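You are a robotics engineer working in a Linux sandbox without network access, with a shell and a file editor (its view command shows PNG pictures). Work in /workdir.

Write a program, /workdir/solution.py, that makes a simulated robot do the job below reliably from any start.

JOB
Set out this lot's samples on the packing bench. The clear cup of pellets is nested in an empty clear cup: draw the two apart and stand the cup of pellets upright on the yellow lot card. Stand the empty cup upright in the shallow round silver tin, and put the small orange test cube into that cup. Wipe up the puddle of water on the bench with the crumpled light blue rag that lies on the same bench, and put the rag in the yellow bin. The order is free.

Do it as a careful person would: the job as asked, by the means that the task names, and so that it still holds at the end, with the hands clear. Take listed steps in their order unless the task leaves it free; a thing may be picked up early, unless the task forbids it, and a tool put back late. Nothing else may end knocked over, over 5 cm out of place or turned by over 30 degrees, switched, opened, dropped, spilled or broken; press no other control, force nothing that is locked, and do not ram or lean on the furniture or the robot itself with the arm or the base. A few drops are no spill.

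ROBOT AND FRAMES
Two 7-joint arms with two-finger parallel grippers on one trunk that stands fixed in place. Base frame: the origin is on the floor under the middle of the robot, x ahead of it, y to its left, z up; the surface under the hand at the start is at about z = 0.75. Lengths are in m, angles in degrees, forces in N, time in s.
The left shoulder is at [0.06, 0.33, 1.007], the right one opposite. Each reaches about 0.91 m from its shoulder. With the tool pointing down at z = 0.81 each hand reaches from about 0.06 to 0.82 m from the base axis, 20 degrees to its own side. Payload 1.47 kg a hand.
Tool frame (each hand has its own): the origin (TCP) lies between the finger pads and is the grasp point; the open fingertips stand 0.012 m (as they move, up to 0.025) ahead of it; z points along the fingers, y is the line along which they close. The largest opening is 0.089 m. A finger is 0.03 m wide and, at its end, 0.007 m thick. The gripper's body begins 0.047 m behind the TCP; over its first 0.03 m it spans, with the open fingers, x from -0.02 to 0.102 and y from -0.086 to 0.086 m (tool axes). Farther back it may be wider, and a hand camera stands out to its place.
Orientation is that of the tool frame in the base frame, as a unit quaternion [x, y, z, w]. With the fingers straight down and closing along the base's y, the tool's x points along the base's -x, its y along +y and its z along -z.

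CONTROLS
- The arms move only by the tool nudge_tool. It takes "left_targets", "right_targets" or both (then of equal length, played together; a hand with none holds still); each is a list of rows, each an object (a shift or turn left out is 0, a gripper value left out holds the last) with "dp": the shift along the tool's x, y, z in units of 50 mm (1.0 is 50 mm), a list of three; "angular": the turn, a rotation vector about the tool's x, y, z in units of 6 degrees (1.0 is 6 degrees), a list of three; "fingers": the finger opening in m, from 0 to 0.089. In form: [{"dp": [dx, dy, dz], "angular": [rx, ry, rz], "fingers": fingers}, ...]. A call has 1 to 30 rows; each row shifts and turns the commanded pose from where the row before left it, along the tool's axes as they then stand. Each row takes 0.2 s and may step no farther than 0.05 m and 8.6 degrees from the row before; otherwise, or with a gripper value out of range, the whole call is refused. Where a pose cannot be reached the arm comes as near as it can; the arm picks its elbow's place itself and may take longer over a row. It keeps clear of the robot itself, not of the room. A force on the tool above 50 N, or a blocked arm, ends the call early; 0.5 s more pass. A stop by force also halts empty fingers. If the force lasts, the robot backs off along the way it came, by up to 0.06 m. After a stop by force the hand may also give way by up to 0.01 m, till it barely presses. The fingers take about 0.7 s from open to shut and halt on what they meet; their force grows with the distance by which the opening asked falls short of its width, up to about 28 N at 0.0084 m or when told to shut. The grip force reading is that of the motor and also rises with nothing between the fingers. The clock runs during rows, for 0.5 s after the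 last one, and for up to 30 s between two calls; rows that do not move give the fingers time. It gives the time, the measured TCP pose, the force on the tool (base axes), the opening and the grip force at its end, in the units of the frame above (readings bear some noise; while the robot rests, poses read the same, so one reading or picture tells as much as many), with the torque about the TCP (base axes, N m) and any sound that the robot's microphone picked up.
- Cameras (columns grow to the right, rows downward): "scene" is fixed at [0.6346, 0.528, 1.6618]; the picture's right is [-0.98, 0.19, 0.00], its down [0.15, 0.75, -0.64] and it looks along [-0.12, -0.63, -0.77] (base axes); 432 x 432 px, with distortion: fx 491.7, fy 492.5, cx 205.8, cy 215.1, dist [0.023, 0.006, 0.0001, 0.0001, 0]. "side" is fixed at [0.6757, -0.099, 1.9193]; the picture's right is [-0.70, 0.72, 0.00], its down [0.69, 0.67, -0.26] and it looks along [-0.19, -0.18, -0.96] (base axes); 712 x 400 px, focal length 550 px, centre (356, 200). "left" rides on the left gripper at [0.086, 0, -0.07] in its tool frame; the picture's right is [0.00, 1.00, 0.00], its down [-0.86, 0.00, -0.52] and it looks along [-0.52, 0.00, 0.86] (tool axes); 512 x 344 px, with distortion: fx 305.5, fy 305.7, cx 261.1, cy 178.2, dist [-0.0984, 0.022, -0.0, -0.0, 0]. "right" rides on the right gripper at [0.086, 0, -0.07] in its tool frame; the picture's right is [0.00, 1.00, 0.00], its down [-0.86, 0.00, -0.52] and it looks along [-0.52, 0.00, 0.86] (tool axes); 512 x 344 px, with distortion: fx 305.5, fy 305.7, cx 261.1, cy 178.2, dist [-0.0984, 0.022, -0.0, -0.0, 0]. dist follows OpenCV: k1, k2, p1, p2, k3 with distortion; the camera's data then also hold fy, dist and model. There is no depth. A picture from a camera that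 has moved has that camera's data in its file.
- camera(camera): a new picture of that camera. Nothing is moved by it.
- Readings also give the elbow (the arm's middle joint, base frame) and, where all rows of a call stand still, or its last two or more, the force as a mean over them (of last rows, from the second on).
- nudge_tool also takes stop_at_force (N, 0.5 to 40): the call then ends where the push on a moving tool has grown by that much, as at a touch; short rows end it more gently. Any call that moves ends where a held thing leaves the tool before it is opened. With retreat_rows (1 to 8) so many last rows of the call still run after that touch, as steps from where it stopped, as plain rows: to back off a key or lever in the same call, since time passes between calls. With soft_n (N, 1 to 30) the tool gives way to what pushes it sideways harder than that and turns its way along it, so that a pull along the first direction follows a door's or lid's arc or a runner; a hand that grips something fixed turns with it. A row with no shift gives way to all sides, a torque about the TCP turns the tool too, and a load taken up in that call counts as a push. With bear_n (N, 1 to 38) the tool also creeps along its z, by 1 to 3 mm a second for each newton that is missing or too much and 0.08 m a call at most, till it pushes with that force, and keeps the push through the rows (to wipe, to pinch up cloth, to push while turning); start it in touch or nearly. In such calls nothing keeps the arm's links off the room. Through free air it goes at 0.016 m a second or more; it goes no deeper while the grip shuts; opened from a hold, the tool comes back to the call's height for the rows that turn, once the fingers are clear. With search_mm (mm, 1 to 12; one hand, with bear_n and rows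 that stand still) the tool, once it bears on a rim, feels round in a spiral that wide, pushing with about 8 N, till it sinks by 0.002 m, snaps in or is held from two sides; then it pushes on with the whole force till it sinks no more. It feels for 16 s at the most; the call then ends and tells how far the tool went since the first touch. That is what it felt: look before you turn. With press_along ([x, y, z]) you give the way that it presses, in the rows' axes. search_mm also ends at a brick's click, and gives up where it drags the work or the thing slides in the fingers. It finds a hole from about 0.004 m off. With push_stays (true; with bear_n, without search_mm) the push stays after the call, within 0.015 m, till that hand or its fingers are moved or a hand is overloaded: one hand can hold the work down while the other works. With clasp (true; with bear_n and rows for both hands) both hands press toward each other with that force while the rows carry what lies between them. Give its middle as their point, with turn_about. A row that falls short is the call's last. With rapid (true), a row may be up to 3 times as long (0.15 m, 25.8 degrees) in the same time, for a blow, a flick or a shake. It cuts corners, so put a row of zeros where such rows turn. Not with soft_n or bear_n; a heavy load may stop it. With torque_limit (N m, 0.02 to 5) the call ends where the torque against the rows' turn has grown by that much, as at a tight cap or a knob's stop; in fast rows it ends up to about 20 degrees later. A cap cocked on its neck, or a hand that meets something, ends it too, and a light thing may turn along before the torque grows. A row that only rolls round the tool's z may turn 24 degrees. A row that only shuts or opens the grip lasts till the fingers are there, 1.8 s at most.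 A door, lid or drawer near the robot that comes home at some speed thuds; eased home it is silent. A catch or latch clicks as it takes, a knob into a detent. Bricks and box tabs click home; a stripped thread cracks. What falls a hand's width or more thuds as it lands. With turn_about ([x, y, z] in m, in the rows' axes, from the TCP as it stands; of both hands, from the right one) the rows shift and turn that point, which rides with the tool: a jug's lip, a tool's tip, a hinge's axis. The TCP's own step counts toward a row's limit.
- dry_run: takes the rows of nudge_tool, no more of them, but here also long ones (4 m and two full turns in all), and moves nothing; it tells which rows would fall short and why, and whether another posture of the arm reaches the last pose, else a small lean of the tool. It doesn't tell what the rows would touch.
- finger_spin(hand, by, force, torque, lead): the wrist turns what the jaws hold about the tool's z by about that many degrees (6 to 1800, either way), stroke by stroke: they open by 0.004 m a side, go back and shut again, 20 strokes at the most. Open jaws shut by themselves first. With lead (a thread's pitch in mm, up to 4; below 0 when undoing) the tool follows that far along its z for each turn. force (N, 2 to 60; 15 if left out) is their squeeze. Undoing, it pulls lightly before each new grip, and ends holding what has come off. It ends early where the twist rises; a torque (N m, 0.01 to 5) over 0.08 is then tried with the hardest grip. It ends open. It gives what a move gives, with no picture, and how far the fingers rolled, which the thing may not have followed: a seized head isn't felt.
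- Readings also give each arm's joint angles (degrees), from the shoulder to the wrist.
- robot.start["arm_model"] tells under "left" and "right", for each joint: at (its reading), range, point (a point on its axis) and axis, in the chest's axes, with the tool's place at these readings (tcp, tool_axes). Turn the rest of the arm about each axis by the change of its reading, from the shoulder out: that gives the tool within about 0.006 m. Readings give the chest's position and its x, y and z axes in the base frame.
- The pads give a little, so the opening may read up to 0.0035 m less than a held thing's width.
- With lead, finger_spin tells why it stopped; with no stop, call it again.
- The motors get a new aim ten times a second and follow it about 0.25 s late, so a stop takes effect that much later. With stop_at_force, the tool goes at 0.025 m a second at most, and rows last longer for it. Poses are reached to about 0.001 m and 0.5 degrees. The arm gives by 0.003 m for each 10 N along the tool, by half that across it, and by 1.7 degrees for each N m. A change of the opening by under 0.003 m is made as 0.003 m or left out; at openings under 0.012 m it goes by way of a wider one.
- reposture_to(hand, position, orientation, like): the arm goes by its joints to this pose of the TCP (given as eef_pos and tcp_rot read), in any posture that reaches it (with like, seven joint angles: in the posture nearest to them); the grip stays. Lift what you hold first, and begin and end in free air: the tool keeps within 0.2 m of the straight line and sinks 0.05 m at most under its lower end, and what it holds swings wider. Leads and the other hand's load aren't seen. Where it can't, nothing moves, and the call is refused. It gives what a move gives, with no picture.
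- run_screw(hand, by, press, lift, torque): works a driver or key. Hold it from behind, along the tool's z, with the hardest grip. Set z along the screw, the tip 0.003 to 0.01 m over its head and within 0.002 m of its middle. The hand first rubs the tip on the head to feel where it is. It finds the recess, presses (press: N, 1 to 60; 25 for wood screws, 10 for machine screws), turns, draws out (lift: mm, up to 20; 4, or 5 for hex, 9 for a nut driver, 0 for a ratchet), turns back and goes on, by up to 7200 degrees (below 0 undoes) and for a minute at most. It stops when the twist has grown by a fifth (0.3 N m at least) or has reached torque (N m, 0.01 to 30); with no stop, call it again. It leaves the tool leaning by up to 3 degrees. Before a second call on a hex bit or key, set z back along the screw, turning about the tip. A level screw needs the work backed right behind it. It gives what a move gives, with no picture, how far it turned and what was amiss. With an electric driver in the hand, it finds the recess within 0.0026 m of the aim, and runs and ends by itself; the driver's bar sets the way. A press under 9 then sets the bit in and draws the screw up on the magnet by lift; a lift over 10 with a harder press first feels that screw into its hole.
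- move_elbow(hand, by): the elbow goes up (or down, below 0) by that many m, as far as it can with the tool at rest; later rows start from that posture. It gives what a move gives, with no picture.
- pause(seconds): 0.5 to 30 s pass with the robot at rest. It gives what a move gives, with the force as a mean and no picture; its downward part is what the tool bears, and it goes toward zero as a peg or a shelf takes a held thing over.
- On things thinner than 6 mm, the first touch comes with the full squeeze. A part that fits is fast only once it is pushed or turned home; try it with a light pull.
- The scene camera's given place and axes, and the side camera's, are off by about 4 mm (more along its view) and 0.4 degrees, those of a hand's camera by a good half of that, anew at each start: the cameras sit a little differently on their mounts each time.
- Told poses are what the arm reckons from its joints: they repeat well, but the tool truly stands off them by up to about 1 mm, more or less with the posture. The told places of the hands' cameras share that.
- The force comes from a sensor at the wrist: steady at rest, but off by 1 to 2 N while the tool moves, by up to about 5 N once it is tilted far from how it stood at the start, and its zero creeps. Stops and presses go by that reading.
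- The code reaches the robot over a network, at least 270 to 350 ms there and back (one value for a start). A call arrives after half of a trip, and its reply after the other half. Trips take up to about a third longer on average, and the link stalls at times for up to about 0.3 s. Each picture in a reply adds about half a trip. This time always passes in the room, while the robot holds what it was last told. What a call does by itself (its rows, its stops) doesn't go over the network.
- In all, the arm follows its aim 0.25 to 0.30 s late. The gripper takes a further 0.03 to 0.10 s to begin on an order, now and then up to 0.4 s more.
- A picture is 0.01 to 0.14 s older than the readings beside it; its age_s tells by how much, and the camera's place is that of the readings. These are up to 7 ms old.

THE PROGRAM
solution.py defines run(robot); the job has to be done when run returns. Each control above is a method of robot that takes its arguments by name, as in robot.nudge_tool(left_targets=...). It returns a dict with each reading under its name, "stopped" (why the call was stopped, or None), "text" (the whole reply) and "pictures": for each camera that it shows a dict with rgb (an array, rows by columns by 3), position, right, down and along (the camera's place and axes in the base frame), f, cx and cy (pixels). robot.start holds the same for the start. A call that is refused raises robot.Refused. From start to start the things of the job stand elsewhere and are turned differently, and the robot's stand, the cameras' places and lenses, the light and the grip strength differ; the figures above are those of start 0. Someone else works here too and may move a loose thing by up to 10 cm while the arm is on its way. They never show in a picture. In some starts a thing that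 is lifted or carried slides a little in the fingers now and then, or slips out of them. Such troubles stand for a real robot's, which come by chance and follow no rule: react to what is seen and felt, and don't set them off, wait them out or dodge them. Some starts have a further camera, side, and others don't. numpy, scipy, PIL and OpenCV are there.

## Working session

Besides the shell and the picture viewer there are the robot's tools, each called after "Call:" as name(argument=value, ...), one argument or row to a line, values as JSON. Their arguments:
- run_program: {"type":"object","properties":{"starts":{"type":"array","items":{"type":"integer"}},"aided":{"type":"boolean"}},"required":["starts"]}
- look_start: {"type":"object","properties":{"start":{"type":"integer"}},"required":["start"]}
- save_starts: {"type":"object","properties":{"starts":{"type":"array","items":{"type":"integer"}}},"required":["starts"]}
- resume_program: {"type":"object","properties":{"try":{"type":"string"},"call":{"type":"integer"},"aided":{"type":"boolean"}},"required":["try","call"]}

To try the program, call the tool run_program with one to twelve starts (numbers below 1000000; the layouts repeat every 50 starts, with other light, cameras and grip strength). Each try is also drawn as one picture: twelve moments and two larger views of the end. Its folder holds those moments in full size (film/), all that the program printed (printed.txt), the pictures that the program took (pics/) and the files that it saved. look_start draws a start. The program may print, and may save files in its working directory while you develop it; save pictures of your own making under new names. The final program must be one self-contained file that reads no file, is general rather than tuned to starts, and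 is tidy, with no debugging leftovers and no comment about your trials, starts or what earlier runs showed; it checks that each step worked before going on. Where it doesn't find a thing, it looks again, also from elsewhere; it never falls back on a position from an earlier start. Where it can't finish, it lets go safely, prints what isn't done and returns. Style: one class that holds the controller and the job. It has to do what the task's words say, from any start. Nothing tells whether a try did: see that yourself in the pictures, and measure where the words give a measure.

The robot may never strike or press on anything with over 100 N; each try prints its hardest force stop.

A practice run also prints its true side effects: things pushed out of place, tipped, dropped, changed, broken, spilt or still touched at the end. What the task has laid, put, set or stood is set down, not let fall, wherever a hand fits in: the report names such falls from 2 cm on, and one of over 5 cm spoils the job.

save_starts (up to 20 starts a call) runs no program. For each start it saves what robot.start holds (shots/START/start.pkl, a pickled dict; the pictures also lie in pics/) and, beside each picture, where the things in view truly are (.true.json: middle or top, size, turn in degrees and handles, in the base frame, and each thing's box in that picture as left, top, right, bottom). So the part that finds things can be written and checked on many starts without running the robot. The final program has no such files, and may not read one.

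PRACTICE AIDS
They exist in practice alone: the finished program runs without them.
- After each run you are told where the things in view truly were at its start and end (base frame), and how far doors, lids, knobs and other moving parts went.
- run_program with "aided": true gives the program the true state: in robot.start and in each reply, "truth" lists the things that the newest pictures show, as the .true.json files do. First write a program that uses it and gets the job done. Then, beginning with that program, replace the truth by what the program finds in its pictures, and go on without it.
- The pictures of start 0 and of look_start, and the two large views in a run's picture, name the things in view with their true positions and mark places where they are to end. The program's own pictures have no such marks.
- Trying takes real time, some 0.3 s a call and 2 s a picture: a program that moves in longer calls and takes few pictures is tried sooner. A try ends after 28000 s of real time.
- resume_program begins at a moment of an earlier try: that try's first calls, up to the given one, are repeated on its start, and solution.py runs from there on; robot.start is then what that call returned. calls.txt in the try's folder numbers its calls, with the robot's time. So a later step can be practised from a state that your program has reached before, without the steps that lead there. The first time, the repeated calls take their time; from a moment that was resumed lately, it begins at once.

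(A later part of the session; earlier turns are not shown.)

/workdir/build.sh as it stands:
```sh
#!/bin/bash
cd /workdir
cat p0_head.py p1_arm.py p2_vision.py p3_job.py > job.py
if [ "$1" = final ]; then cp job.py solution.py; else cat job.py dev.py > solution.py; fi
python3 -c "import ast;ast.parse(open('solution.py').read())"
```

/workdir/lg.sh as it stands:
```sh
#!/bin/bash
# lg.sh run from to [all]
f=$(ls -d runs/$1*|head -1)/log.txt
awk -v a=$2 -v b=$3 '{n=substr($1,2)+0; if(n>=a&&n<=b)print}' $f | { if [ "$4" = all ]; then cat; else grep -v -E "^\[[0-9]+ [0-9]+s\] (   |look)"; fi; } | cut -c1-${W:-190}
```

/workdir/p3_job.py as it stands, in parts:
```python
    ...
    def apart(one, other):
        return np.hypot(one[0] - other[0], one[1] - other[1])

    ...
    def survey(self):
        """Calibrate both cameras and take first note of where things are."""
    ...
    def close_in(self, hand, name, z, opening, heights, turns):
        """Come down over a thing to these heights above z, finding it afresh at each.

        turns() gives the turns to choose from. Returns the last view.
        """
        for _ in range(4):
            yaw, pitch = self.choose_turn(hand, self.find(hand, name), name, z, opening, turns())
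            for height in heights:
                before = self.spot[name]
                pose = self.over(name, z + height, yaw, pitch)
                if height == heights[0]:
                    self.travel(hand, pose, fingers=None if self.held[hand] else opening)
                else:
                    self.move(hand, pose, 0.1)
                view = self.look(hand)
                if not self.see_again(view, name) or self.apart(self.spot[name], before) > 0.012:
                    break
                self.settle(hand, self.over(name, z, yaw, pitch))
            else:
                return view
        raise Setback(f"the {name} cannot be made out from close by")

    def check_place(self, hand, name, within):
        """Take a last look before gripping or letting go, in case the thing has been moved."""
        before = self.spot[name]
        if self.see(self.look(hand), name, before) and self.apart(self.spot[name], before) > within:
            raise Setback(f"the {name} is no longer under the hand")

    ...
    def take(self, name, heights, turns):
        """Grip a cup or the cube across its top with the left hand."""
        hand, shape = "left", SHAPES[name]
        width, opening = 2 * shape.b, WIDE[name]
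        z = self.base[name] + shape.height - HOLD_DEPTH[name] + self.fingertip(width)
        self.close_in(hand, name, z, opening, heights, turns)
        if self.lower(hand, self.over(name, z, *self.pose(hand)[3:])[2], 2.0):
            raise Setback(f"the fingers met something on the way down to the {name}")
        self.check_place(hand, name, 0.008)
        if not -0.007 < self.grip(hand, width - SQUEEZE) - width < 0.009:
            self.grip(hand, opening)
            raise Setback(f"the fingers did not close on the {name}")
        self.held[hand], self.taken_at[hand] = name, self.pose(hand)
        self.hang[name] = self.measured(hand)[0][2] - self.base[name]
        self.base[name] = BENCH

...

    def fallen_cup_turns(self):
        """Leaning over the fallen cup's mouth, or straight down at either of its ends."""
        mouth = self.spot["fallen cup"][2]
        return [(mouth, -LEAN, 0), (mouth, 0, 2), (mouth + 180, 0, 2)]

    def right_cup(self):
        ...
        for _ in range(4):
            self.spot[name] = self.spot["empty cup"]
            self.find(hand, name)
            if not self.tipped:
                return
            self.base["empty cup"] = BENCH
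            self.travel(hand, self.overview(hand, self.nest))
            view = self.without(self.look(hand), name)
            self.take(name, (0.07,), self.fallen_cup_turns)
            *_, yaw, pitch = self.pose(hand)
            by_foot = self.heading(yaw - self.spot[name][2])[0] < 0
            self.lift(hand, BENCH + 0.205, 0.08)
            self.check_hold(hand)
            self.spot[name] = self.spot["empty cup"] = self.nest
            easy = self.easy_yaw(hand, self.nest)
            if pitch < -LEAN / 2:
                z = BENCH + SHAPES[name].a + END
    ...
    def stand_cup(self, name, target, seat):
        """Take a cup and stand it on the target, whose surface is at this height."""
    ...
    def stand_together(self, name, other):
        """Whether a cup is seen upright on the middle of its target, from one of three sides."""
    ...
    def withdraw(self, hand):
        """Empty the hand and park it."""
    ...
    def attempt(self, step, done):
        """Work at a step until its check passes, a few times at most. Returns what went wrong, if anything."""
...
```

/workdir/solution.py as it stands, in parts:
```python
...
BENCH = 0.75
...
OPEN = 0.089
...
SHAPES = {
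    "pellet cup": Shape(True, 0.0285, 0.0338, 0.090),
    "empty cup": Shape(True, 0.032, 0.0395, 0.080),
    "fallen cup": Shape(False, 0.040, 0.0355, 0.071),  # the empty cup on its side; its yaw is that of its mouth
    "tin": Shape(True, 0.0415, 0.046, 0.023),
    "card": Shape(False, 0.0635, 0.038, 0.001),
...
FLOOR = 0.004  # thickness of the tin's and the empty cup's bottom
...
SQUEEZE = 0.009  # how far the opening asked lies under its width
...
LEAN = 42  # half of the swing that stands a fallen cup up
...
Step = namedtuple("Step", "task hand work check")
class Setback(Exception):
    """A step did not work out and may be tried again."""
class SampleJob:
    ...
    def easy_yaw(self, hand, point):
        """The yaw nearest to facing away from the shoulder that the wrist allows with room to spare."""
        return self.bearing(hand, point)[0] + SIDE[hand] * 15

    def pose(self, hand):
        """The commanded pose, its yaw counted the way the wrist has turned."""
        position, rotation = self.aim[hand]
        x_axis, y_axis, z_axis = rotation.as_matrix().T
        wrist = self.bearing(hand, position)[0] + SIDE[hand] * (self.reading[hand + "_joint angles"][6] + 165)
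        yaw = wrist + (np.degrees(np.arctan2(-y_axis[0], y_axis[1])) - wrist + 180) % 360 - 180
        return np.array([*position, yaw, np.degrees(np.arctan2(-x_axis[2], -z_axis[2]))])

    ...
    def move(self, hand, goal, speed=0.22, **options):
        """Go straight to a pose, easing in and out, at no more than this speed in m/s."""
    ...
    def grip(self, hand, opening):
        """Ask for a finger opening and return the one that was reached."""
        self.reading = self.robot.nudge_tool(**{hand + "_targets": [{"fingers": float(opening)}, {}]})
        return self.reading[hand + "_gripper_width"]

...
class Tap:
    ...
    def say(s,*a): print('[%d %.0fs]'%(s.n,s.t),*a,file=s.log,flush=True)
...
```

```bash
cd /workdir && ./lg.sh 027_start578929 0 200 all | cut -c1-200 | head -150; cat runs/027_start578929/printed.txt
```

```text
[1 88s]    left 2  [0.399, -0.0797, 0.9158] F [0.2, -0.1, -0.2] w 0.0888 g 0.1 q7 -171.9 ez 1.28  
[2 90s]    right 1  [0.3802, -0.4398, 1.1198] F [0.2, 0.0, 0.1] w 0.0888 g 0.0 q7 -139.9 ez 1.24  
[3 94s]    left 15  [0.3492, 0.3003, 1.0705] F [0.0, 0.0, -0.1] w 0.0888 g 0.1 q7 -165.5 ez 1.30  
[4 94s] look left survey
[5 97s]    left 12  [0.3494, -0.0204, 1.0704] F [-0.1, 0.2, 0.1] w 0.0888 g 0.1 q7 -164.9 ez 1.28  
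[6 97s] look left survey
[7 101s]    left 14  [0.3597, 0.3604, 1.1] F [0.1, -0.1, -0.1] w 0.0888 g 0.0 q7 -154.1 ez 1.28  
[7 101s] see tin in 4 [0.39   0.3825 0.    ] err [-2.  -3.5] [0.91 1.  ] cpu 0.3
[7 101s] see card in 4 [  0.3305   0.166  140.    ] err [-1.5 -3. ] yaw 0 [0.77 0.69] cpu 2.0
[7 101s] see cube in 4 [3.068e-01 1.300e-02 2.750e+01] err [-1.2 -3. ] yaw -0 [0.95 0.97] cpu 1.1
[7 101s] see pellet cup in 4 [0.3315 0.164  0.    ] err [-1.5 -4. ] [0.64 1.  ] cpu 0.3
[8 108s]    right 8  [0.3796, -0.2399, 1.07] F [0.2, 0.3, 0.2] w 0.0888 g 0.0 q7 -150.5 ez 1.29  
[9 108s] look right survey
[10 111s]    right 9  [0.5624, -0.3779, 1.0701] F [0.1, 0.1, 0.2] w 0.0888 g 0.0 q7 -146.1 ez 1.26  
[11 111s] look right survey
[12 114s]    right 8  [0.3799, -0.4396, 1.12] F [0.2, -0.2, 0.2] w 0.0888 g 0.0 q7 -143.6 ez 1.25  
[12 114s] see bin in 9 [ 0.4208 -0.2298 49.4   ] err [-3.2 -1.8] yaw -1 [0.95 1.  ] cpu 2.3
[12 114s] see rag in 9 NO  [0 0] cpu 0.1
[12 114s] see rag in 11 [  0.7323  -0.4762 162.4061] err [-15.7   2.8] [0 0] cpu 0.0
[13 120s]    left 16  [0.3731, -0.0609, 0.9799] F [0.0, 0.0, 0.4] w 0.0888 g 0.1 q7 -163.5 ez 1.27  
[14 120s] look left find
[14 120s] see fallen cup in 14 NO  [0.28 0.44] cpu 0.2
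[14 120s] see fallen cup in 14 [ 4.63e-01 -2.30e-03  7.25e+01] err [-0.  -0.3] [0.96 0.99] cpu 4.9
[15 128s]    left 4  [0.4425, 0.0072, 0.9805] F [0.1, -0.1, 0.1] w 0.0888 g 0.0 q7 -164.9 ez 1.27  
[16 128s] look left find
[16 128s] see fallen cup in 16 [ 4.627e-01 -1.800e-03  7.370e+01] err [-0.3  0.2] [0.95 0.99] cpu 0.6
[17 130s]    left 4  [0.3728, -0.0605, 0.9807] F [0.2, 0.1, -0.1] w 0.0888 g 0.0 q7 -163.5 ez 1.27  
[18 130s] look left right_cup
[19 133s]    left 4  [0.4428, 0.008, 0.9796] F [0.2, -0.1, 0.0] w 0.0888 g 0.1 q7 -164.8 ez 1.27  
[20 133s] look left find
[20 133s] see fallen cup in 20 [ 4.625e-01 -2.300e-03  7.130e+01] err [-0.5 -0.3] [0.94 0.97] cpu 0.6
[21 133s] turn fallen cup [251.   0.]
[22 141s]    left 29  [0.4477, -0.0102, 0.9405] F [0.1, 0.0, 0.0] w 0.0888 g 0.0 q7 -28.9 ez 1.29  
[23 148s]    left 29  [0.4533, -0.0276, 0.9007] F [0.1, 0.2, 0.1] w 0.0888 g 0.1 q7 111.3 ez 1.27  
[24 149s]    left 2  [0.4535, -0.0275, 0.8614] F [0.1, 0.1, 0.2] w 0.0888 g 0.1 q7 110.9 ez 1.27  
[25 149s] look left close_in
[25 149s] see fallen cup in 25 [ 4.64e-01 -2.50e-03  6.69e+01] err [ 1.  -0.5] [0.64 0.93] cpu 1.9
[26 152s]    left 1  [0.4559, -0.0278, 0.8616] F [0.0, 0.2, 0.1] w 0.0888 g 0.0 q7 110.7 ez 1.27  
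[27 157s]    left 18 {'stop_at_force': 2.0} [0.4549, -0.0279, 0.7914] F [0.1, 0.1, 0.2] w 0.0888 g 0.1 q7 109.7 ez 1.25  
[28 157s] look left check_place
[28 157s] see fallen cup in 28 [ 4.632e-01 -2.500e-03  7.250e+01] err [ 0.2 -0.5] [0.78 0.81] cpu 1.4
[29 161s]    left 2  [0.4551, -0.0284, 0.7922] F [-0.4, 0.4, 2.6] w 0.0677 g 17.0 q7 110.0 ez 1.25  
[30 165s]    left 17  [0.4555, -0.0275, 0.9555] F [0.1, -0.2, -0.4] w 0.0667 g 14.5 q7 112.0 ez 1.28  
[31 165s] turn fallen cup [ 25. -42.]
[32 168s]    left 10  [0.3746, -0.0912, 0.9551] F [0.3, 0.1, -0.2] w 0.0667 g 14.7 q7 77.9 ez 1.28  
[33 170s]    left 5  [0.375, -0.0898, 0.8321] F [0.2, 0.0, 0.1] w 0.0667 g 14.5 q7 77.1 ez 1.26  
[34 176s]    left 27 {'stop_at_force': 1.2} [0.3749, -0.0902, 0.7932] F [0.3, -0.1, 0.1] w 0.0667 g 14.8 q7 77.1 ez 1.25 stopped in row 23 (left hand): the force on the tool changed by as mu
[35 177s]    left 2  [0.3748, -0.0902, 0.7932] F [0.2, 0.0, 0.1] w 0.0888 g 0.2 q7 77.1 ez 1.25  
[36 179s]    left 8  [0.3752, -0.09, 0.9097] F [0.3, 0.0, -0.1] w 0.0888 g 0.0 q7 77.5 ez 1.28  
[37 186s]    left 26  [0.3748, -0.0764, 0.9444] F [0.1, 0.0, 0.1] w 0.0888 g 0.0 q7 -46.9 ez 1.29  
[38 192s]    left 26  [0.3736, -0.061, 0.9791] F [0.1, 0.0, 0.1] w 0.0888 g 0.0 q7 -163.3 ez 1.27  
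[39 192s] look left find
[39 192s] see fallen cup in 39 [ 0.407  -0.0788 25.    ] err [0.  0.3] [0.93 0.99] cpu 0.6
[40 194s]    left 1  [0.3737, -0.061, 0.9792] F [0.2, 0.1, 0.0] w 0.0888 g 0.1 q7 -163.3 ez 1.27  
[41 194s] look left right_cup
[42 195s]    left 1  [0.378, -0.0583, 0.9795] F [0.3, 0.0, 0.1] w 0.0888 g 0.0 q7 -163.6 ez 1.27  
[43 195s] look left find
[43 195s] see fallen cup in 43 [ 0.4063 -0.0788 23.1   ] err [-0.7  0.3] [0.93 1.  ] cpu 0.6
[44 195s] turn fallen cup [23.  0.]
[45 200s]    left 13  [0.4319, -0.0686, 0.899] F [0.0, 0.1, 0.2] w 0.0888 g 0.1 q7 -108.0 ez 1.27  
[46 202s]    left 2  [0.4311, -0.0683, 0.8604] F [0.3, 0.1, 0.2] w 0.0888 g 0.1 q7 -107.5 ez 1.26  
[47 202s] look left close_in
[47 202s] see fallen cup in 47 [ 0.4065 -0.0788 23.2   ] err [-0.5  0.3] [0.84 1.  ] cpu 1.2
[48 208s]    left 18 {'stop_at_force': 2.0} [0.4311, -0.069, 0.7903] F [0.2, -0.1, 0.0] w 0.0888 g 0.1 q7 -107.3 ez 1.24  
[49 208s] look left check_place
[49 208s] see fallen cup in 49 [ 0.4175 -0.074  26.2   ] err [10.5  5. ] [0.49 1.  ] cpu 1.2
[49 208s] SETBACK ('the fallen cup is no longer under the hand',)
[51 213s]    left 4  [0.4312, -0.0681, 0.9004] F [0.2, -0.2, 0.1] w 0.0888 g 0.1 q7 -108.2 ez 1.27  
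[52 217s]    left 13  [0.3848, -0.0523, 0.9797] F [0.0, 0.0, 0.2] w 0.0888 g 0.0 q7 -162.7 ez 1.28  
[53 217s] look left find
[53 217s] see fallen cup in 53 [ 0.407  -0.0785 25.    ] err [0.  0.5] [0.93 1.  ] cpu 0.6
[54 219s]    left 1  [0.3741, -0.061, 0.9793] F [0.1, 0.2, 0.1] w 0.0888 g 0.1 q7 -162.9 ez 1.27  
[55 219s] look left right_cup
[56 220s]    left 1  [0.3775, -0.0574, 0.98] F [0.1, 0.1, -0.1] w 0.0888 g 0.1 q7 -163.0 ez 1.27  
[57 220s] look left find
[57 220s] see fallen cup in 57 [ 0.4063 -0.0788 23.1   ] err [-0.7  0.3] [0.93 1.  ] cpu 0.6
[58 220s] turn fallen cup [ 23. -42.]
[59 226s]    left 14  [0.4317, -0.0679, 0.8999] F [0.2, 0.3, 0.2] w 0.0888 g 0.1 q7 -130.7 ez 1.21  
[60 227s]    left 2  [0.4319, -0.068, 0.8615] F [0.2, 0.3, 0.4] w 0.0888 g 0.1 q7 -132.8 ez 1.20  
[61 227s] look left close_in
[61 227s] see fallen cup in 61 [ 0.4068 -0.079  24.4   ] err [-0.2  0. ] [0.81 0.92] cpu 1.7
[62 234s]    left 18 {'stop_at_force': 2.0} [0.4314, -0.0679, 0.7911] F [0.0, 0.3, 0.2] w 0.0888 g 0.1 q7 -136.8 ez 1.18  
[63 234s] look left check_place
[63 234s] see fallen cup in 63 [ 0.4085 -0.0775 26.9   ] err [1.5 1.5] [0.56 0.95] cpu 1.1
[64 236s]    left 2  [0.4318, -0.0677, 0.792] F [1.3, 0.7, 2.6] w 0.0749 g 27.3 q7 -136.8 ez 1.18  
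[65 241s]    left 17  [0.4319, -0.0673, 0.9547] F [0.1, 0.1, -0.3] w 0.0749 g 28.0 q7 -127.0 ez 1.22  
[66 241s] turn fallen cup [-45.  42.]
[67 247s]    left 23  [0.4005, -0.0797, 0.9547] F [0.3, 0.0, -0.5] w 0.0749 g 28.6 q7 -140.1 ez 1.30  
[68 249s]    left 4  [0.4007, -0.0799, 0.8567] F [0.4, -0.5, 0.1] w 0.0749 g 28.5 q7 -55.8 ez 1.28  
[69 254s]    left 27 {'stop_at_force': 1.2} [0.4, -0.0798, 0.8199] F [0.2, 0.0, 0.1] w 0.0749 g 28.1 q7 -47.5 ez 1.27 stopped in row 22 (left hand): the force on the tool changed by as much 
[70 255s]    left 2  [0.4001, -0.0794, 0.8199] F [0.2, 0.0, 0.0] w 0.0888 g 0.1 q7 -47.3 ez 1.27  
[71 258s]    left 6  [0.3999, -0.0788, 0.9097] F [0.3, -0.2, 0.1] w 0.0888 g 0.0 q7 -91.6 ez 1.30  
[72 261s]    left 12  [0.3728, -0.0608, 0.9802] F [0.1, -0.2, 0.0] w 0.0888 g 0.0 q7 -162.0 ez 1.27  
[73 261s] look left find
[73 261s] see fallen cup in 73 [ 0.4012 -0.0855  0.    ] err [-0.8 -0.5] [0.54 0.66] cpu 0.5
[74 263s]    left 1  [0.3706, -0.0634, 0.9803] F [0.2, 0.2, 0.1] w 0.0888 g 0.1 q7 -161.6 ez 1.27  
[75 263s] look left find
[75 263s] see empty cup in 75 [ 0.401  -0.0853  0.    ] err [-1.  -0.3] [0.96 0.97] cpu 0.0
[76 263s] turn empty cup [-45.   0.]
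[77 266s]    left 4  [0.4, -0.0853, 0.9038] F [0.1, 0.1, 0.2] w 0.0888 g 0.0 q7 -168.9 ez 1.27  
[78 266s] look left close_in
[78 266s] see empty cup in 78 [ 0.4015 -0.0845  0.    ] err [-0.5  0.5] [0.98 0.87] cpu 0.1
[79 267s]    left 1  [0.4018, -0.0845, 0.904] F [0.2, 0.1, -0.1] w 0.0888 g 0.0 q7 -169.0 ez 1.27  
[80 269s]    left 5  [0.4011, -0.0847, 0.8484] F [0.2, 0.2, 0.1] w 0.0888 g 0.1 q7 -167.1 ez 1.26  
[81 269s] look left close_in
[81 269s] see empty cup in 81 [ 0.401  -0.0845  0.    ] err [-1.   0.5] [0.86 0.79] cpu 0.1
[82 272s]    left 7 {'stop_at_force': 2.0} [0.4012, -0.0838, 0.8236] F [0.2, -0.1, -0.1] w 0.0888 g 0.0 q7 -166.2 ez 1.25  
[83 272s] look left check_place
[83 272s] see empty cup in 83 [ 0.4028 -0.0838  0.    ] err [0.7 1.3] [0.77 0.7 ] cpu 0.1
[84 274s]    left 2  [0.4012, -0.0845, 0.8247] F [-0.4, 0.2, 2.7] w 0.0751 g 15.8 q7 -166.2 ez 1.25  
[85 278s]    left 13  [0.4009, -0.0843, 0.9546] F [0.2, -0.1, -0.3] w 0.0751 g 14.8 q7 -169.7 ez 1.28  
[86 282s]    left 17  [0.3887, 0.3825, 0.9804] F [0.1, -0.2, -0.3] w 0.0751 g 15.5 q7 -160.8 ez 1.29  
[87 282s] look left find
[87 282s] see tin in 87 [0.391  0.3835 0.    ] err [-1.  -2.5] [0.9 1. ] cpu 0.0
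[88 282s] turn tin [15.  0.]
[89 284s]    left 2  [0.389, 0.3839, 0.9548] F [0.2, 0.0, -0.2] w 0.0751 g 15.1 q7 -169.8 ez 1.29  
[90 286s]    left 1  [0.3918, 0.3831, 0.9391] F [0.3, 0.0, -0.2] w 0.0751 g 14.5 q7 -169.7 ez 1.29  
[91 286s] look left close_in
[91 286s] see tin in 91 [0.391  0.3843 0.    ] err [-1.  -1.7] [0.9 1. ] cpu 0.1
[92 287s]    left 1  [0.3914, 0.3844, 0.9387] F [0.2, 0.1, -0.2] w 0.0751 g 15.0 q7 -169.9 ez 1.29  
[93 289s]    left 6  [0.3919, 0.3841, 0.8742] F [0.1, -0.2, 0.0] w 0.0751 g 15.4 q7 -170.1 ez 1.30  
[94 289s] look left close_in
[94 289s] see tin in 94 [0.3912 0.3845 0.    ] err [-0.8 -1.5] [0.88 0.98] cpu 0.1
[95 292s]    left 9 {'stop_at_force': 1.5} [0.3913, 0.3841, 0.8411] F [0.2, 0.0, -0.2] w 0.0751 g 15.6 q7 -170.6 ez 1.30  
[96 295s]    left 13 {'stop_at_force': 1.2} [0.3918, 0.384, 0.8289] F [0.2, 0.0, 0.0] w 0.0751 g 15.1 q7 -170.9 ez 1.30 stopped in row 10 (left hand): the force on the tool changed by as muc
[97 295s] look left check_place
[97 295s] see tin in 97 [0.3915 0.3853 0.    ] err [-0.5 -0.7] [0.85 0.91] cpu 0.1
[98 297s]    left 2  [0.3919, 0.384, 0.8289] F [0.2, -0.2, 0.0] w 0.0888 g 0.1 q7 -170.9 ez 1.30  
[99 300s]    left 6  [0.3916, 0.3846, 0.9101] F [0.0, 0.1, -0.3] w 0.0888 g 0.1 q7 -170.1 ez 1.30  
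[100 301s]    left 2  [0.3915, 0.3853, 0.91] F [0.2, 0.0, -0.2] w 0.0888 g 0.1 q7 -161.5 ez 1.30  
[101 301s] look left stand_together
[101 301s] see tin in 101 [0.3907 0.384  0.    ] err [-1.3 -2. ] [0.76 0.99] cpu 0.0
[101 301s] see empty cup in 101 [0.3917 0.3828 0.    ] err [-1.3 -1.2] [0.99 1.  ] cpu 0.0
[102 304s]    left 7  [0.3593, 0.361, 1.0998] F [0.2, 0.0, -0.2] w 0.0888 g 0.1 q7 -157.7 ez 1.28  
Trying again to cup (the fallen cup is no longer under the hand).
RESULT ok
```

```bash
cd /workdir && python3 - <<'E'
s=open('p3_job.py').read()
s=s.replace('''        self.check_place(hand, name, 0.008)
''','''        self.check_place(hand, name, 0.02 if name == "fallen cup" else 0.008)
''')
s=s.replace('''    def fallen_cup_turns(self):
        """Leaning over the fallen cup's mouth, or straight down at either of its ends."""
        mouth = self.spot["fallen cup"][2]
        return [(mouth, -LEAN, 0), (mouth, 0, 2), (mouth + 180, 0, 2)]
''','''    def fallen_cup_turns(self, cost):
        """Leaning over the fallen cup's mouth or, at this cost, straight down at either of its ends."""
        mouth = self.spot["fallen cup"][2]
        return [(mouth, -LEAN, 0), (mouth, 0, cost), (mouth + 180, 0, cost)]
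''')
s=s.replace('''        for _ in range(4):
            self.spot[name] = self.spot["empty cup"]
''','''        for cost in (2, 10, 10, 10):
            self.spot[name] = self.spot["empty cup"]
''')
s=s.replace('''self.take(name, (0.07,), self.fallen_cup_turns)''','''self.take(name, (0.07,), lambda: self.fallen_cup_turns(cost))''')
open('p3_job.py','w').write(s)
E
cat > h_drop.py <<'E'


# ======================= fault injection: the empty cup is dropped once (development only) =======================
class Faulty(Dev):
    dropped=False
    def close_in(s,hand,name,*a):
        if s.held[hand]=='empty cup' and not s.dropped:
            s.dropped=True
            rng=np.random.default_rng(int(abs(s.nest[0]*1e5))%9973)
            p=s.pose(hand); share=rng.choice([0,0,rng.uniform(0.1,0.7)])
            p[:2]+=share*(s.spot['tin'][:2]-p[:2])
            if s.apart(p,s.spot['pellet cup'])<0.12: p[:2]=s.nest[:2]
            p[3]=s.easy_yaw(hand,p)+rng.uniform(0,150); p[4]=rng.choice([-1,1])*rng.uniform(25,40); p[2]=BENCH+rng.uniform(0.14,0.2)
            s.move(hand,p); print('INJECT',np.round(p,3),s.tap.n); s.tap.say('INJECT')
            s.grip(hand,OPEN); s.grip(hand,2*SHAPES['empty cup'].b-SQUEEZE)
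            raise Setback('injected slip')
        return super().close_in(hand,name,*a)
def run(robot):
    d=Faulty(robot)
    try:
        d.survey()
        print('pellets',d.attempt(Step('pellets','left',lambda:d.stand_cup('pellet cup','card',BENCH+0.001),lambda:d.stand_together('pellet cup','card')),False) or 'ok')
        print('RESULT',d.attempt(Step('cup','left',lambda:d.stand_cup('empty cup','tin',BENCH+FLOOR),lambda:d.stand_together('tin','empty cup')),False) or 'ok')
        d.withdraw('left')
    finally: pickle.dump(d.recs,open('recs.pkl','wb'))
E
./build.sh && cat h_drop.py >> solution.py && python3 -c "import ast;ast.parse(open('solution.py').read())"
```

```text
(no output)
```

Call:
run_program(
  starts=[2,5,9,14,21,27],
  aided=true,
)

```text
start 2: the program ran to its end; ended at 265 s after 137 calls; force stops 0; side effects: none; picture: runs/028_start2/film.png
truly, at the start (base frame, m): sample cup middle [0.35, -0.03, 0.799], turned -90.0 degrees; lot card middle [0.333, 0.234, 0.75], turned 85.0 degrees; weighing cup middle [0.35, -0.03, 0.79], turned -90.0 degrees; empty sample tin middle [0.354, 0.393, 0.761], turned 95.0 degrees; orange test cube middle [0.254, 0.271, 0.76], turned -177.0 degrees; bench rag middle [0.698, -0.429, 0.759], its own corners [[0.661, -0.378, 0.751], [0.642, -0.454, 0.751], [0.744, -0.466, 0.751], [0.754, -0.426, 0.752]], 33% lying open; parts bin middle [0.392, -0.153, 0.787], turned -5.0 degrees; bagged spool middle [0.56, 0.09, 0.781], turned -70.0 degrees; desiccant sachet middle [0.5, -0.15, 0.753]; desiccant sachet middle [0.5, -0.08, 0.753]; desiccant sachet middle [0.59, -0.15, 0.753]; mailer box middle [0.575, 0.38, 0.783], turned -90.0 degrees; mailer box lid middle [0.723, 0.38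, 0.918], turned to 115.0 degrees (shut 0.0, open 150.0); desiccant sachet middle [0.59, -0.08, 0.753]; mailer box tuck flap middle [0.785, 0.38, 1.037], turned to -0.0 degrees (shut 90.0, open 0.0); bagged spool middle [0.79, 0.13, 0.781], turned -120.0 degrees
truly, at the end (base frame, m): sample cup middle [0.334, 0.234, 0.796], turned -45.0 degrees; lot card middle [0.333, 0.234, 0.75], turned 85.0 degrees; weighing cup middle [0.354, 0.392, 0.794], turned -110.0 degrees; empty sample tin middle [0.354, 0.393, 0.761], turned 95.0 degrees; orange test cube middle [0.254, 0.271, 0.76], turned -177.0 degrees; bench rag middle [0.698, -0.429, 0.759], its own corners [[0.661, -0.378, 0.751], [0.642, -0.454, 0.751], [0.744, -0.466, 0.751], [0.754, -0.426, 0.752]], 33% lying open; parts bin middle [0.392, -0.153, 0.787], turned -5.0 degrees; desiccant carton middle [0.4, -0.605, 0.842], turned -93.0 degrees; code scanner scan button middle [0.5, 0.59, 0.829], slid to -0.0 (shut 0.0, open 0.005); mailer box middle [0.575, 0.38, 0.783], turned -90.0 degrees; mailer box middle [0.725, -0.651, 1.113], turned -90.0 degrees; mailer box middle [0.725, -0.647, 1.179], turned -90.0 degrees; mailer box lid middle [0.723, 0.38, 0.918], turned to 115.0 degrees (shut 0.0, open 150.0); mailer box middle [0.725, -0.662, 1.047], turned -90.0 degrees; mailer box tuck flap middle [0.785, 0.38, 1.037], turned to -0.0 degrees (shut 90.0, open 0.0); mailer box middle [0.725, -0.668, 0.981], turned -90.0 degrees
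truly, parts that move: mailer box lid turns from 0 (shut) to 150 (open) degrees: 115 at the start, 115 to 115 on the way, 115 at the end; mailer box tuck flap turns from 90 (shut) to 0 (open) degrees: -0 at the start, -0 to -0 on the way, -0 at the end; code scanner scan button slides from 0 (shut) to 5 (open) mm: -0 at the start, -0 to -0 on the way, -0 at the end; code scanner power switch turns from 0 (shut) to 50 (open) degrees: 50 at the start, 50 to 50 on the way, 50 at the end
pellets ok
INJECT [3.9900e-01 1.6000e-02 9.4600e-01 9.1977e+01 2.6345e+01] 58
Trying again to cup (injected slip).
RESULT ok

start 5: the program ran to its end; ended at 214 s after 107 calls; force stops 0; side effects: spare cup tipped; picture: runs/028_start5/film.png
truly, at the start (base frame, m): sample cup middle [0.4, -0.08, 0.799], turned -90.0 degrees; lot card middle [0.296, -0.029, 0.75], turned 91.0 degrees; weighing cup middle [0.4, -0.08, 0.79], turned -90.0 degrees; empty sample tin middle [0.364, 0.345, 0.761], turned 107.0 degrees; orange test cube middle [0.258, 0.245, 0.76], turned 34.0 degrees; bench rag middle [0.748, -0.479, 0.759], its own corners [[0.711, -0.428, 0.751], [0.692, -0.504, 0.751], [0.793, -0.516, 0.751], [0.804, -0.476, 0.752]], 33% lying open; parts bin middle [0.317, -0.228, 0.787], turned 50.0 degrees; desiccant carton middle [0.45, -0.655, 0.842], turned -93.0 degrees; desiccant sachet middle [0.55, -0.2, 0.753]; desiccant sachet middle [0.64, -0.2, 0.753]; bagged spool middle [0.61, 0.04, 0.781], turned -70.0 degrees; mailer box middle [0.775, -0.701, 1.113], turned -90.0 degrees; desiccant sachet middle [0.55, -0.13, 0.753]; mailer box middle [0.775, -0.697, 1.179], turned -90.0 degrees; mailer box middle [0.775, -0.712, 1.047], turned -90.0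 degrees; mailer box middle [0.775, -0.718, 0.981], turned -90.0 degrees
truly, at the end (base frame, m): 
truly, parts that move: code scanner scan button slides from 0 (shut) to 5 (open) mm: -0 at the start, -0 to -0 on the way, -0 at the end
pellets ok
INJECT [ 0.399 -0.08   0.942 12.392 36.828] 51
Trying again to cup (injected slip).
Trying again to cup (the left arm does not reach far enough).
Trying again to cup (the left arm does not reach far enough).
Trying again to cup (the left arm does not reach far enough).
RESULT the left arm does not reach far enough
The left hand could not withdraw: the left arm does not reach far enough
The left hand could not withdraw: the left arm does not reach far enough

start 9: the program ran to its end; ended at 140 s after 84 calls; force stops 0; side effects: none; picture: runs/028_start9/film.png
truly, at the start (base frame, m): sample cup middle [0.35, -0.03, 0.799], turned -90.0 degrees; lot card middle [0.349, 0.116, 0.75], turned -86.0 degrees; weighing cup middle [0.35, -0.03, 0.79], turned -90.0 degrees; empty sample tin middle [0.322, 0.432, 0.761], turned 81.0 degrees; orange test cube middle [0.2, 0.078, 0.76], turned -71.0 degrees; bench rag middle [0.698, -0.429, 0.759], its own corners [[0.661, -0.378, 0.751], [0.642, -0.454, 0.751], [0.744, -0.466, 0.751], [0.754, -0.426, 0.752]], 33% lying open; parts bin middle [0.384, -0.161, 0.787], turned 5.0 degrees; desiccant sachet middle [0.5, -0.15, 0.753]; bagged spool middle [0.56, 0.09, 0.781], turned -70.0 degrees; desiccant sachet middle [0.5, -0.08, 0.753]; desiccant sachet middle [0.59, -0.15, 0.753]; desiccant sachet middle [0.59, -0.08, 0.753]; desiccant carton middle [0.4, -0.605, 0.842], turned -93.0 degrees
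truly, at the end (base frame, m): sample cup middle [0.349, 0.116, 0.796], turned -75.0 degrees; lot card middle [0.349, 0.116, 0.75], turned -86.0 degrees; weighing cup middle [0.323, 0.434, 0.794], turned 93.0 degrees; empty sample tin middle [0.322, 0.432, 0.761], turned 81.0 degrees; orange test cube middle [0.2, 0.078, 0.76], turned -71.0 degrees; bench rag middle [0.698, -0.429, 0.759], its own corners [[0.661, -0.378, 0.751], [0.642, -0.454, 0.751], [0.744, -0.466, 0.751], [0.754, -0.426, 0.752]], 33% lying open; parts bin middle [0.384, -0.165, 0.787], turned 8.0 degrees; desiccant carton middle [0.4, -0.605, 0.842], turned -93.0 degrees; code scanner scan button middle [0.5, 0.59, 0.829], slid to -0.0 (shut 0.0, open 0.005); mailer box middle [0.575, 0.38, 0.783], turned -90.0 degrees; mailer box middle [0.725, -0.651, 1.113], turned -90.0 degrees; mailer box middle [0.725, -0.647, 1.179], turned -90.0 degrees; mailer box lid middle [0.723, 0.38, 0.918], turned to 115.0 degrees (shut 0.0, open 150.0); mailer box middle [0.725, -0.662, 1.047], turned -90.0 degrees; mailer box tuck flap middle [0.785, 0.38, 1.037], turned to -0.0 degrees (shut 90.0, open 0.0); mailer box middle [0.725, -0.668, 0.981], turned -90.0 degrees
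truly, parts that move: code scanner scan button slides from 0 (shut) to 5 (open) mm: -0 at the start, -0 to -0 on the way, -0 at the end; mailer box lid turns from 0 (shut) to 150 (open) degrees: 115 at the start, 115 to 115 on the way, 115 at the end; mailer box tuck flap turns from 90 (shut) to 0 (open) degrees: -0 at the start, -0 to -0 on the way, -0 at the end; code scanner power switch turns from 0 (shut) to 50 (open) degrees: 50 at the start, 50 to 50 on the way, 50 at the end
pellets ok
INJECT [ 3.5000e-01 -2.9000e-02  9.1200e-01  5.5558e+01 -3.1771e+01] 50
Trying again to cup (injected slip).
RESULT ok

start 14: the program ran to its end; ended at 196 s after 108 calls; force stops 0; side effects: none; picture: runs/028_start14/film.png
truly, at the start (base frame, m): sample cup middle [0.4, -0.08, 0.799], turned -90.0 degrees; lot card middle [0.328, 0.066, 0.75], turned 118.0 degrees; weighing cup middle [0.4, -0.08, 0.79], turned -90.0 degrees; empty sample tin middle [0.369, 0.247, 0.761], turned 159.0 degrees; orange test cube middle [0.491, 0.213, 0.76], turned 163.0 degrees; bench rag middle [0.748, -0.479, 0.759], its own corners [[0.711, -0.428, 0.751], [0.692, -0.504, 0.751], [0.793, -0.516, 0.751], [0.804, -0.476, 0.752]], 33% lying open; parts bin middle [0.42, -0.249, 0.787], turned 3.0 degrees; desiccant sachet middle [0.55, -0.2, 0.753]; bagged spool middle [0.61, 0.04, 0.781], turned -70.0 degrees; desiccant carton middle [0.45, -0.655, 0.842], turned -93.0 degrees; desiccant sachet middle [0.55, -0.13, 0.753]; desiccant sachet middle [0.64, -0.2, 0.753]
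truly, at the end (base frame, m): sample cup middle [0.328, 0.065, 0.796], turned -75.0 degrees; lot card middle [0.328, 0.066, 0.75], turned 118.0 degrees; weighing cup middle [0.369, 0.245, 0.794], turned -26.0 degrees; empty sample tin middle [0.369, 0.247, 0.761], turned 159.0 degrees; orange test cube middle [0.491, 0.213, 0.76], turned 163.0 degrees; bench rag middle [0.748, -0.479, 0.759], its own corners [[0.711, -0.428, 0.751], [0.692, -0.504, 0.751], [0.793, -0.516, 0.751], [0.804, -0.476, 0.752]], 33% lying open; parts bin middle [0.42, -0.249, 0.787], turned 3.0 degrees; desiccant carton middle [0.45, -0.655, 0.842], turned -93.0 degrees; mailer box middle [0.625, 0.33, 0.783], turned -90.0 degrees
truly, parts that move: mailer box lid turns from 0 (shut) to 150 (open) degrees: 115 at the start, 115 to 115 on the way, 115 at the end; code scanner scan button slides from 0 (shut) to 5 (open) mm: -0 at the start, -0 to -0 on the way, -0 at the end
pellets ok
INJECT [ 3.9900e-01 -8.0000e-02  9.0800e-01  8.0972e+01  2.8378e+01] 49
Trying again to cup (injected slip).
RESULT ok

start 21: the program ran to its end; ended at 309 s after 149 calls; force stops 0; side effects: none; picture: runs/028_start21/film.png
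truly, at the start (base frame, m): sample cup middle [0.4, -0.13, 0.799], turned -90.0 degrees; lot card middle [0.346, 0.066, 0.75], turned -84.0 degrees; weighing cup middle [0.4, -0.13, 0.79], turned -90.0 degrees; empty sample tin middle [0.388, 0.404, 0.761], turned 104.0 degrees; orange test cube middle [0.295, 0.215, 0.76], turned -78.0 degrees; bench rag middle [0.748, -0.529, 0.759], its own corners [[0.711, -0.478, 0.751], [0.692, -0.554, 0.751], [0.793, -0.566, 0.751], [0.804, -0.526, 0.752]], 33% lying open; parts bin middle [0.408, -0.258, 0.787], turned -2.0 degrees; desiccant sachet middle [0.55, -0.18, 0.753]; desiccant sachet middle [0.55, -0.25, 0.753]
truly, at the end (base frame, m): sample cup middle [0.346, 0.066, 0.796], turned -75.0 degrees; lot card middle [0.346, 0.066, 0.75], turned -84.0 degrees; weighing cup middle [0.388, 0.403, 0.794], turned -129.0 degrees; empty sample tin middle [0.388, 0.404, 0.761], turned 104.0 degrees; orange test cube middle [0.295, 0.215, 0.76], turned -78.0 degrees; bench rag middle [0.748, -0.529, 0.759], its own corners [[0.711, -0.478, 0.751], [0.692, -0.554, 0.751], [0.793, -0.566, 0.751], [0.804, -0.526, 0.752]], 33% lying open; parts bin middle [0.408, -0.258, 0.787], turned -2.0 degrees; code scanner scan button middle [0.55, 0.49, 0.829], slid to -0.0 (shut 0.0, open 0.005); desiccant carton middle [0.45, -0.705, 0.842], turned -93.0 degrees; mailer box middle [0.625, 0.28, 0.783], turned -90.0 degrees; desiccant sachet middle [0.55, -0.25, 0.753]
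truly, parts that move: code scanner scan button slides from 0 (shut) to 5 (open) mm: -0 at the start, -0 to -0 on the way, -0 at the end; mailer box lid turns from 0 (shut) to 150 (open) degrees: 115 at the start, 115 to 115 on the way, 115 at the end
pellets ok
INJECT [ 0.4   -0.131  0.941 -2.121 28.126] 48
Trying again to cup (injected slip).
RESULT ok

start 27: the program ran to its end; ended at 144 s after 88 calls; force stops 0; side effects: none; picture: runs/028_start27/film.png
truly, at the start (base frame, m): sample cup middle [0.35, -0.03, 0.799], turned -90.0 degrees; lot card middle [0.344, 0.099, 0.75], turned -74.0 degrees; weighing cup middle [0.35, -0.03, 0.79], turned -90.0 degrees; empty sample tin middle [0.298, 0.49, 0.761], turned -9.0 degrees; orange test cube middle [0.219, 0.119, 0.76], turned -151.0 degrees; bench rag middle [0.698, -0.429, 0.759], its own corners [[0.661, -0.378, 0.751], [0.642, -0.454, 0.751], [0.744, -0.466, 0.751], [0.754, -0.426, 0.752]], 33% lying open; parts bin middle [0.267, -0.17, 0.787], turned -31.0 degrees; bagged spool middle [0.56, 0.09, 0.781], turned -70.0 degrees; mailer box middle [0.575, 0.38, 0.783], turned -90.0 degrees; desiccant sachet middle [0.5, -0.15, 0.753]; desiccant sachet middle [0.5, -0.08, 0.753]; mailer box lid middle [0.723, 0.38, 0.918], turned to 115.0 degrees (shut 0.0, open 150.0); mailer box tuck flap middle [0.785, 0.38, 1.037], turned to -0.0 degrees (shut 90.0, open 0.0); desiccant sachet middle [0.59, -0.15, 0.753]; desiccant sachet middle [0.59, -0.08, 0.753]
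truly, at the end (base frame, m): sample cup middle [0.344, 0.098, 0.796], turned -75.0 degrees; lot card middle [0.344, 0.099, 0.75], turned -74.0 degrees; weighing cup middle [0.296, 0.492, 0.794], turned 45.0 degrees; empty sample tin middle [0.298, 0.49, 0.761], turned -10.0 degrees; orange test cube middle [0.219, 0.119, 0.76], turned -151.0 degrees; bench rag middle [0.698, -0.429, 0.759], its own corners [[0.661, -0.378, 0.751], [0.642, -0.454, 0.751], [0.744, -0.466, 0.751], [0.754, -0.426, 0.752]], 33% lying open; parts bin middle [0.264, -0.175, 0.787], turned -30.0 degrees; desiccant carton middle [0.4, -0.605, 0.842], turned -93.0 degrees; code scanner scan button middle [0.5, 0.59, 0.829], slid to -0.0 (shut 0.0, open 0.005); mailer box middle [0.575, 0.38, 0.783], turned -90.0 degrees; mailer box middle [0.725, -0.651, 1.113], turned -90.0 degrees; mailer box middle [0.725, -0.646, 1.179], turned -90.0 degrees; mailer box lid middle [0.723, 0.38, 0.918], turned to 115.0 degrees (shut 0.0, open 150.0); mailer box middle [0.725, -0.662, 1.047], turned -90.0 degrees; mailer box tuck flap middle [0.785, 0.38, 1.037], turned to -0.0 degrees (shut 90.0, open 0.0); mailer box middle [0.725, -0.667, 0.981], turned -90.0 degrees
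truly, parts that move: mailer box lid turns from 0 (shut) to 150 (open) degrees: 115 at the start, 115 to 115 on the way, 115 at the end; mailer box tuck flap turns from 90 (shut) to 0 (open) degrees: -0 at the start, -0 to -0 on the way, -0 at the end; code scanner scan button slides from 0 (shut) to 5 (open) mm: -0 at the start, -0 to -0 on the way, -0 at the end; code scanner power switch turns from 0 (shut) to 50 (open) degrees: 50 at the start, 50 to 50 on the way, 50 at the end
pellets ok
INJECT [ 3.5000e-01 -3.0000e-02  9.1800e-01  3.7901e+01 -3.1667e+01] 52
Trying again to cup (injected slip).
RESULT ok
```

```bash
cd /workdir && ./lg.sh 028_start5/ 50 200 all | cut -c1-200 | head -100; tail -5 runs/028_start5/calls.txt | cut -c1-300
```

```text
103 208.2 s nudge_tool
104 210.1 s pause
105 211.3 s nudge_tool
106 212.6 s nudge_tool
107 213.9 s nudge_toolawk: fatal: cannot open file `runs/028_start5/calls.txt/log.txt' for reading: Not a directory
```

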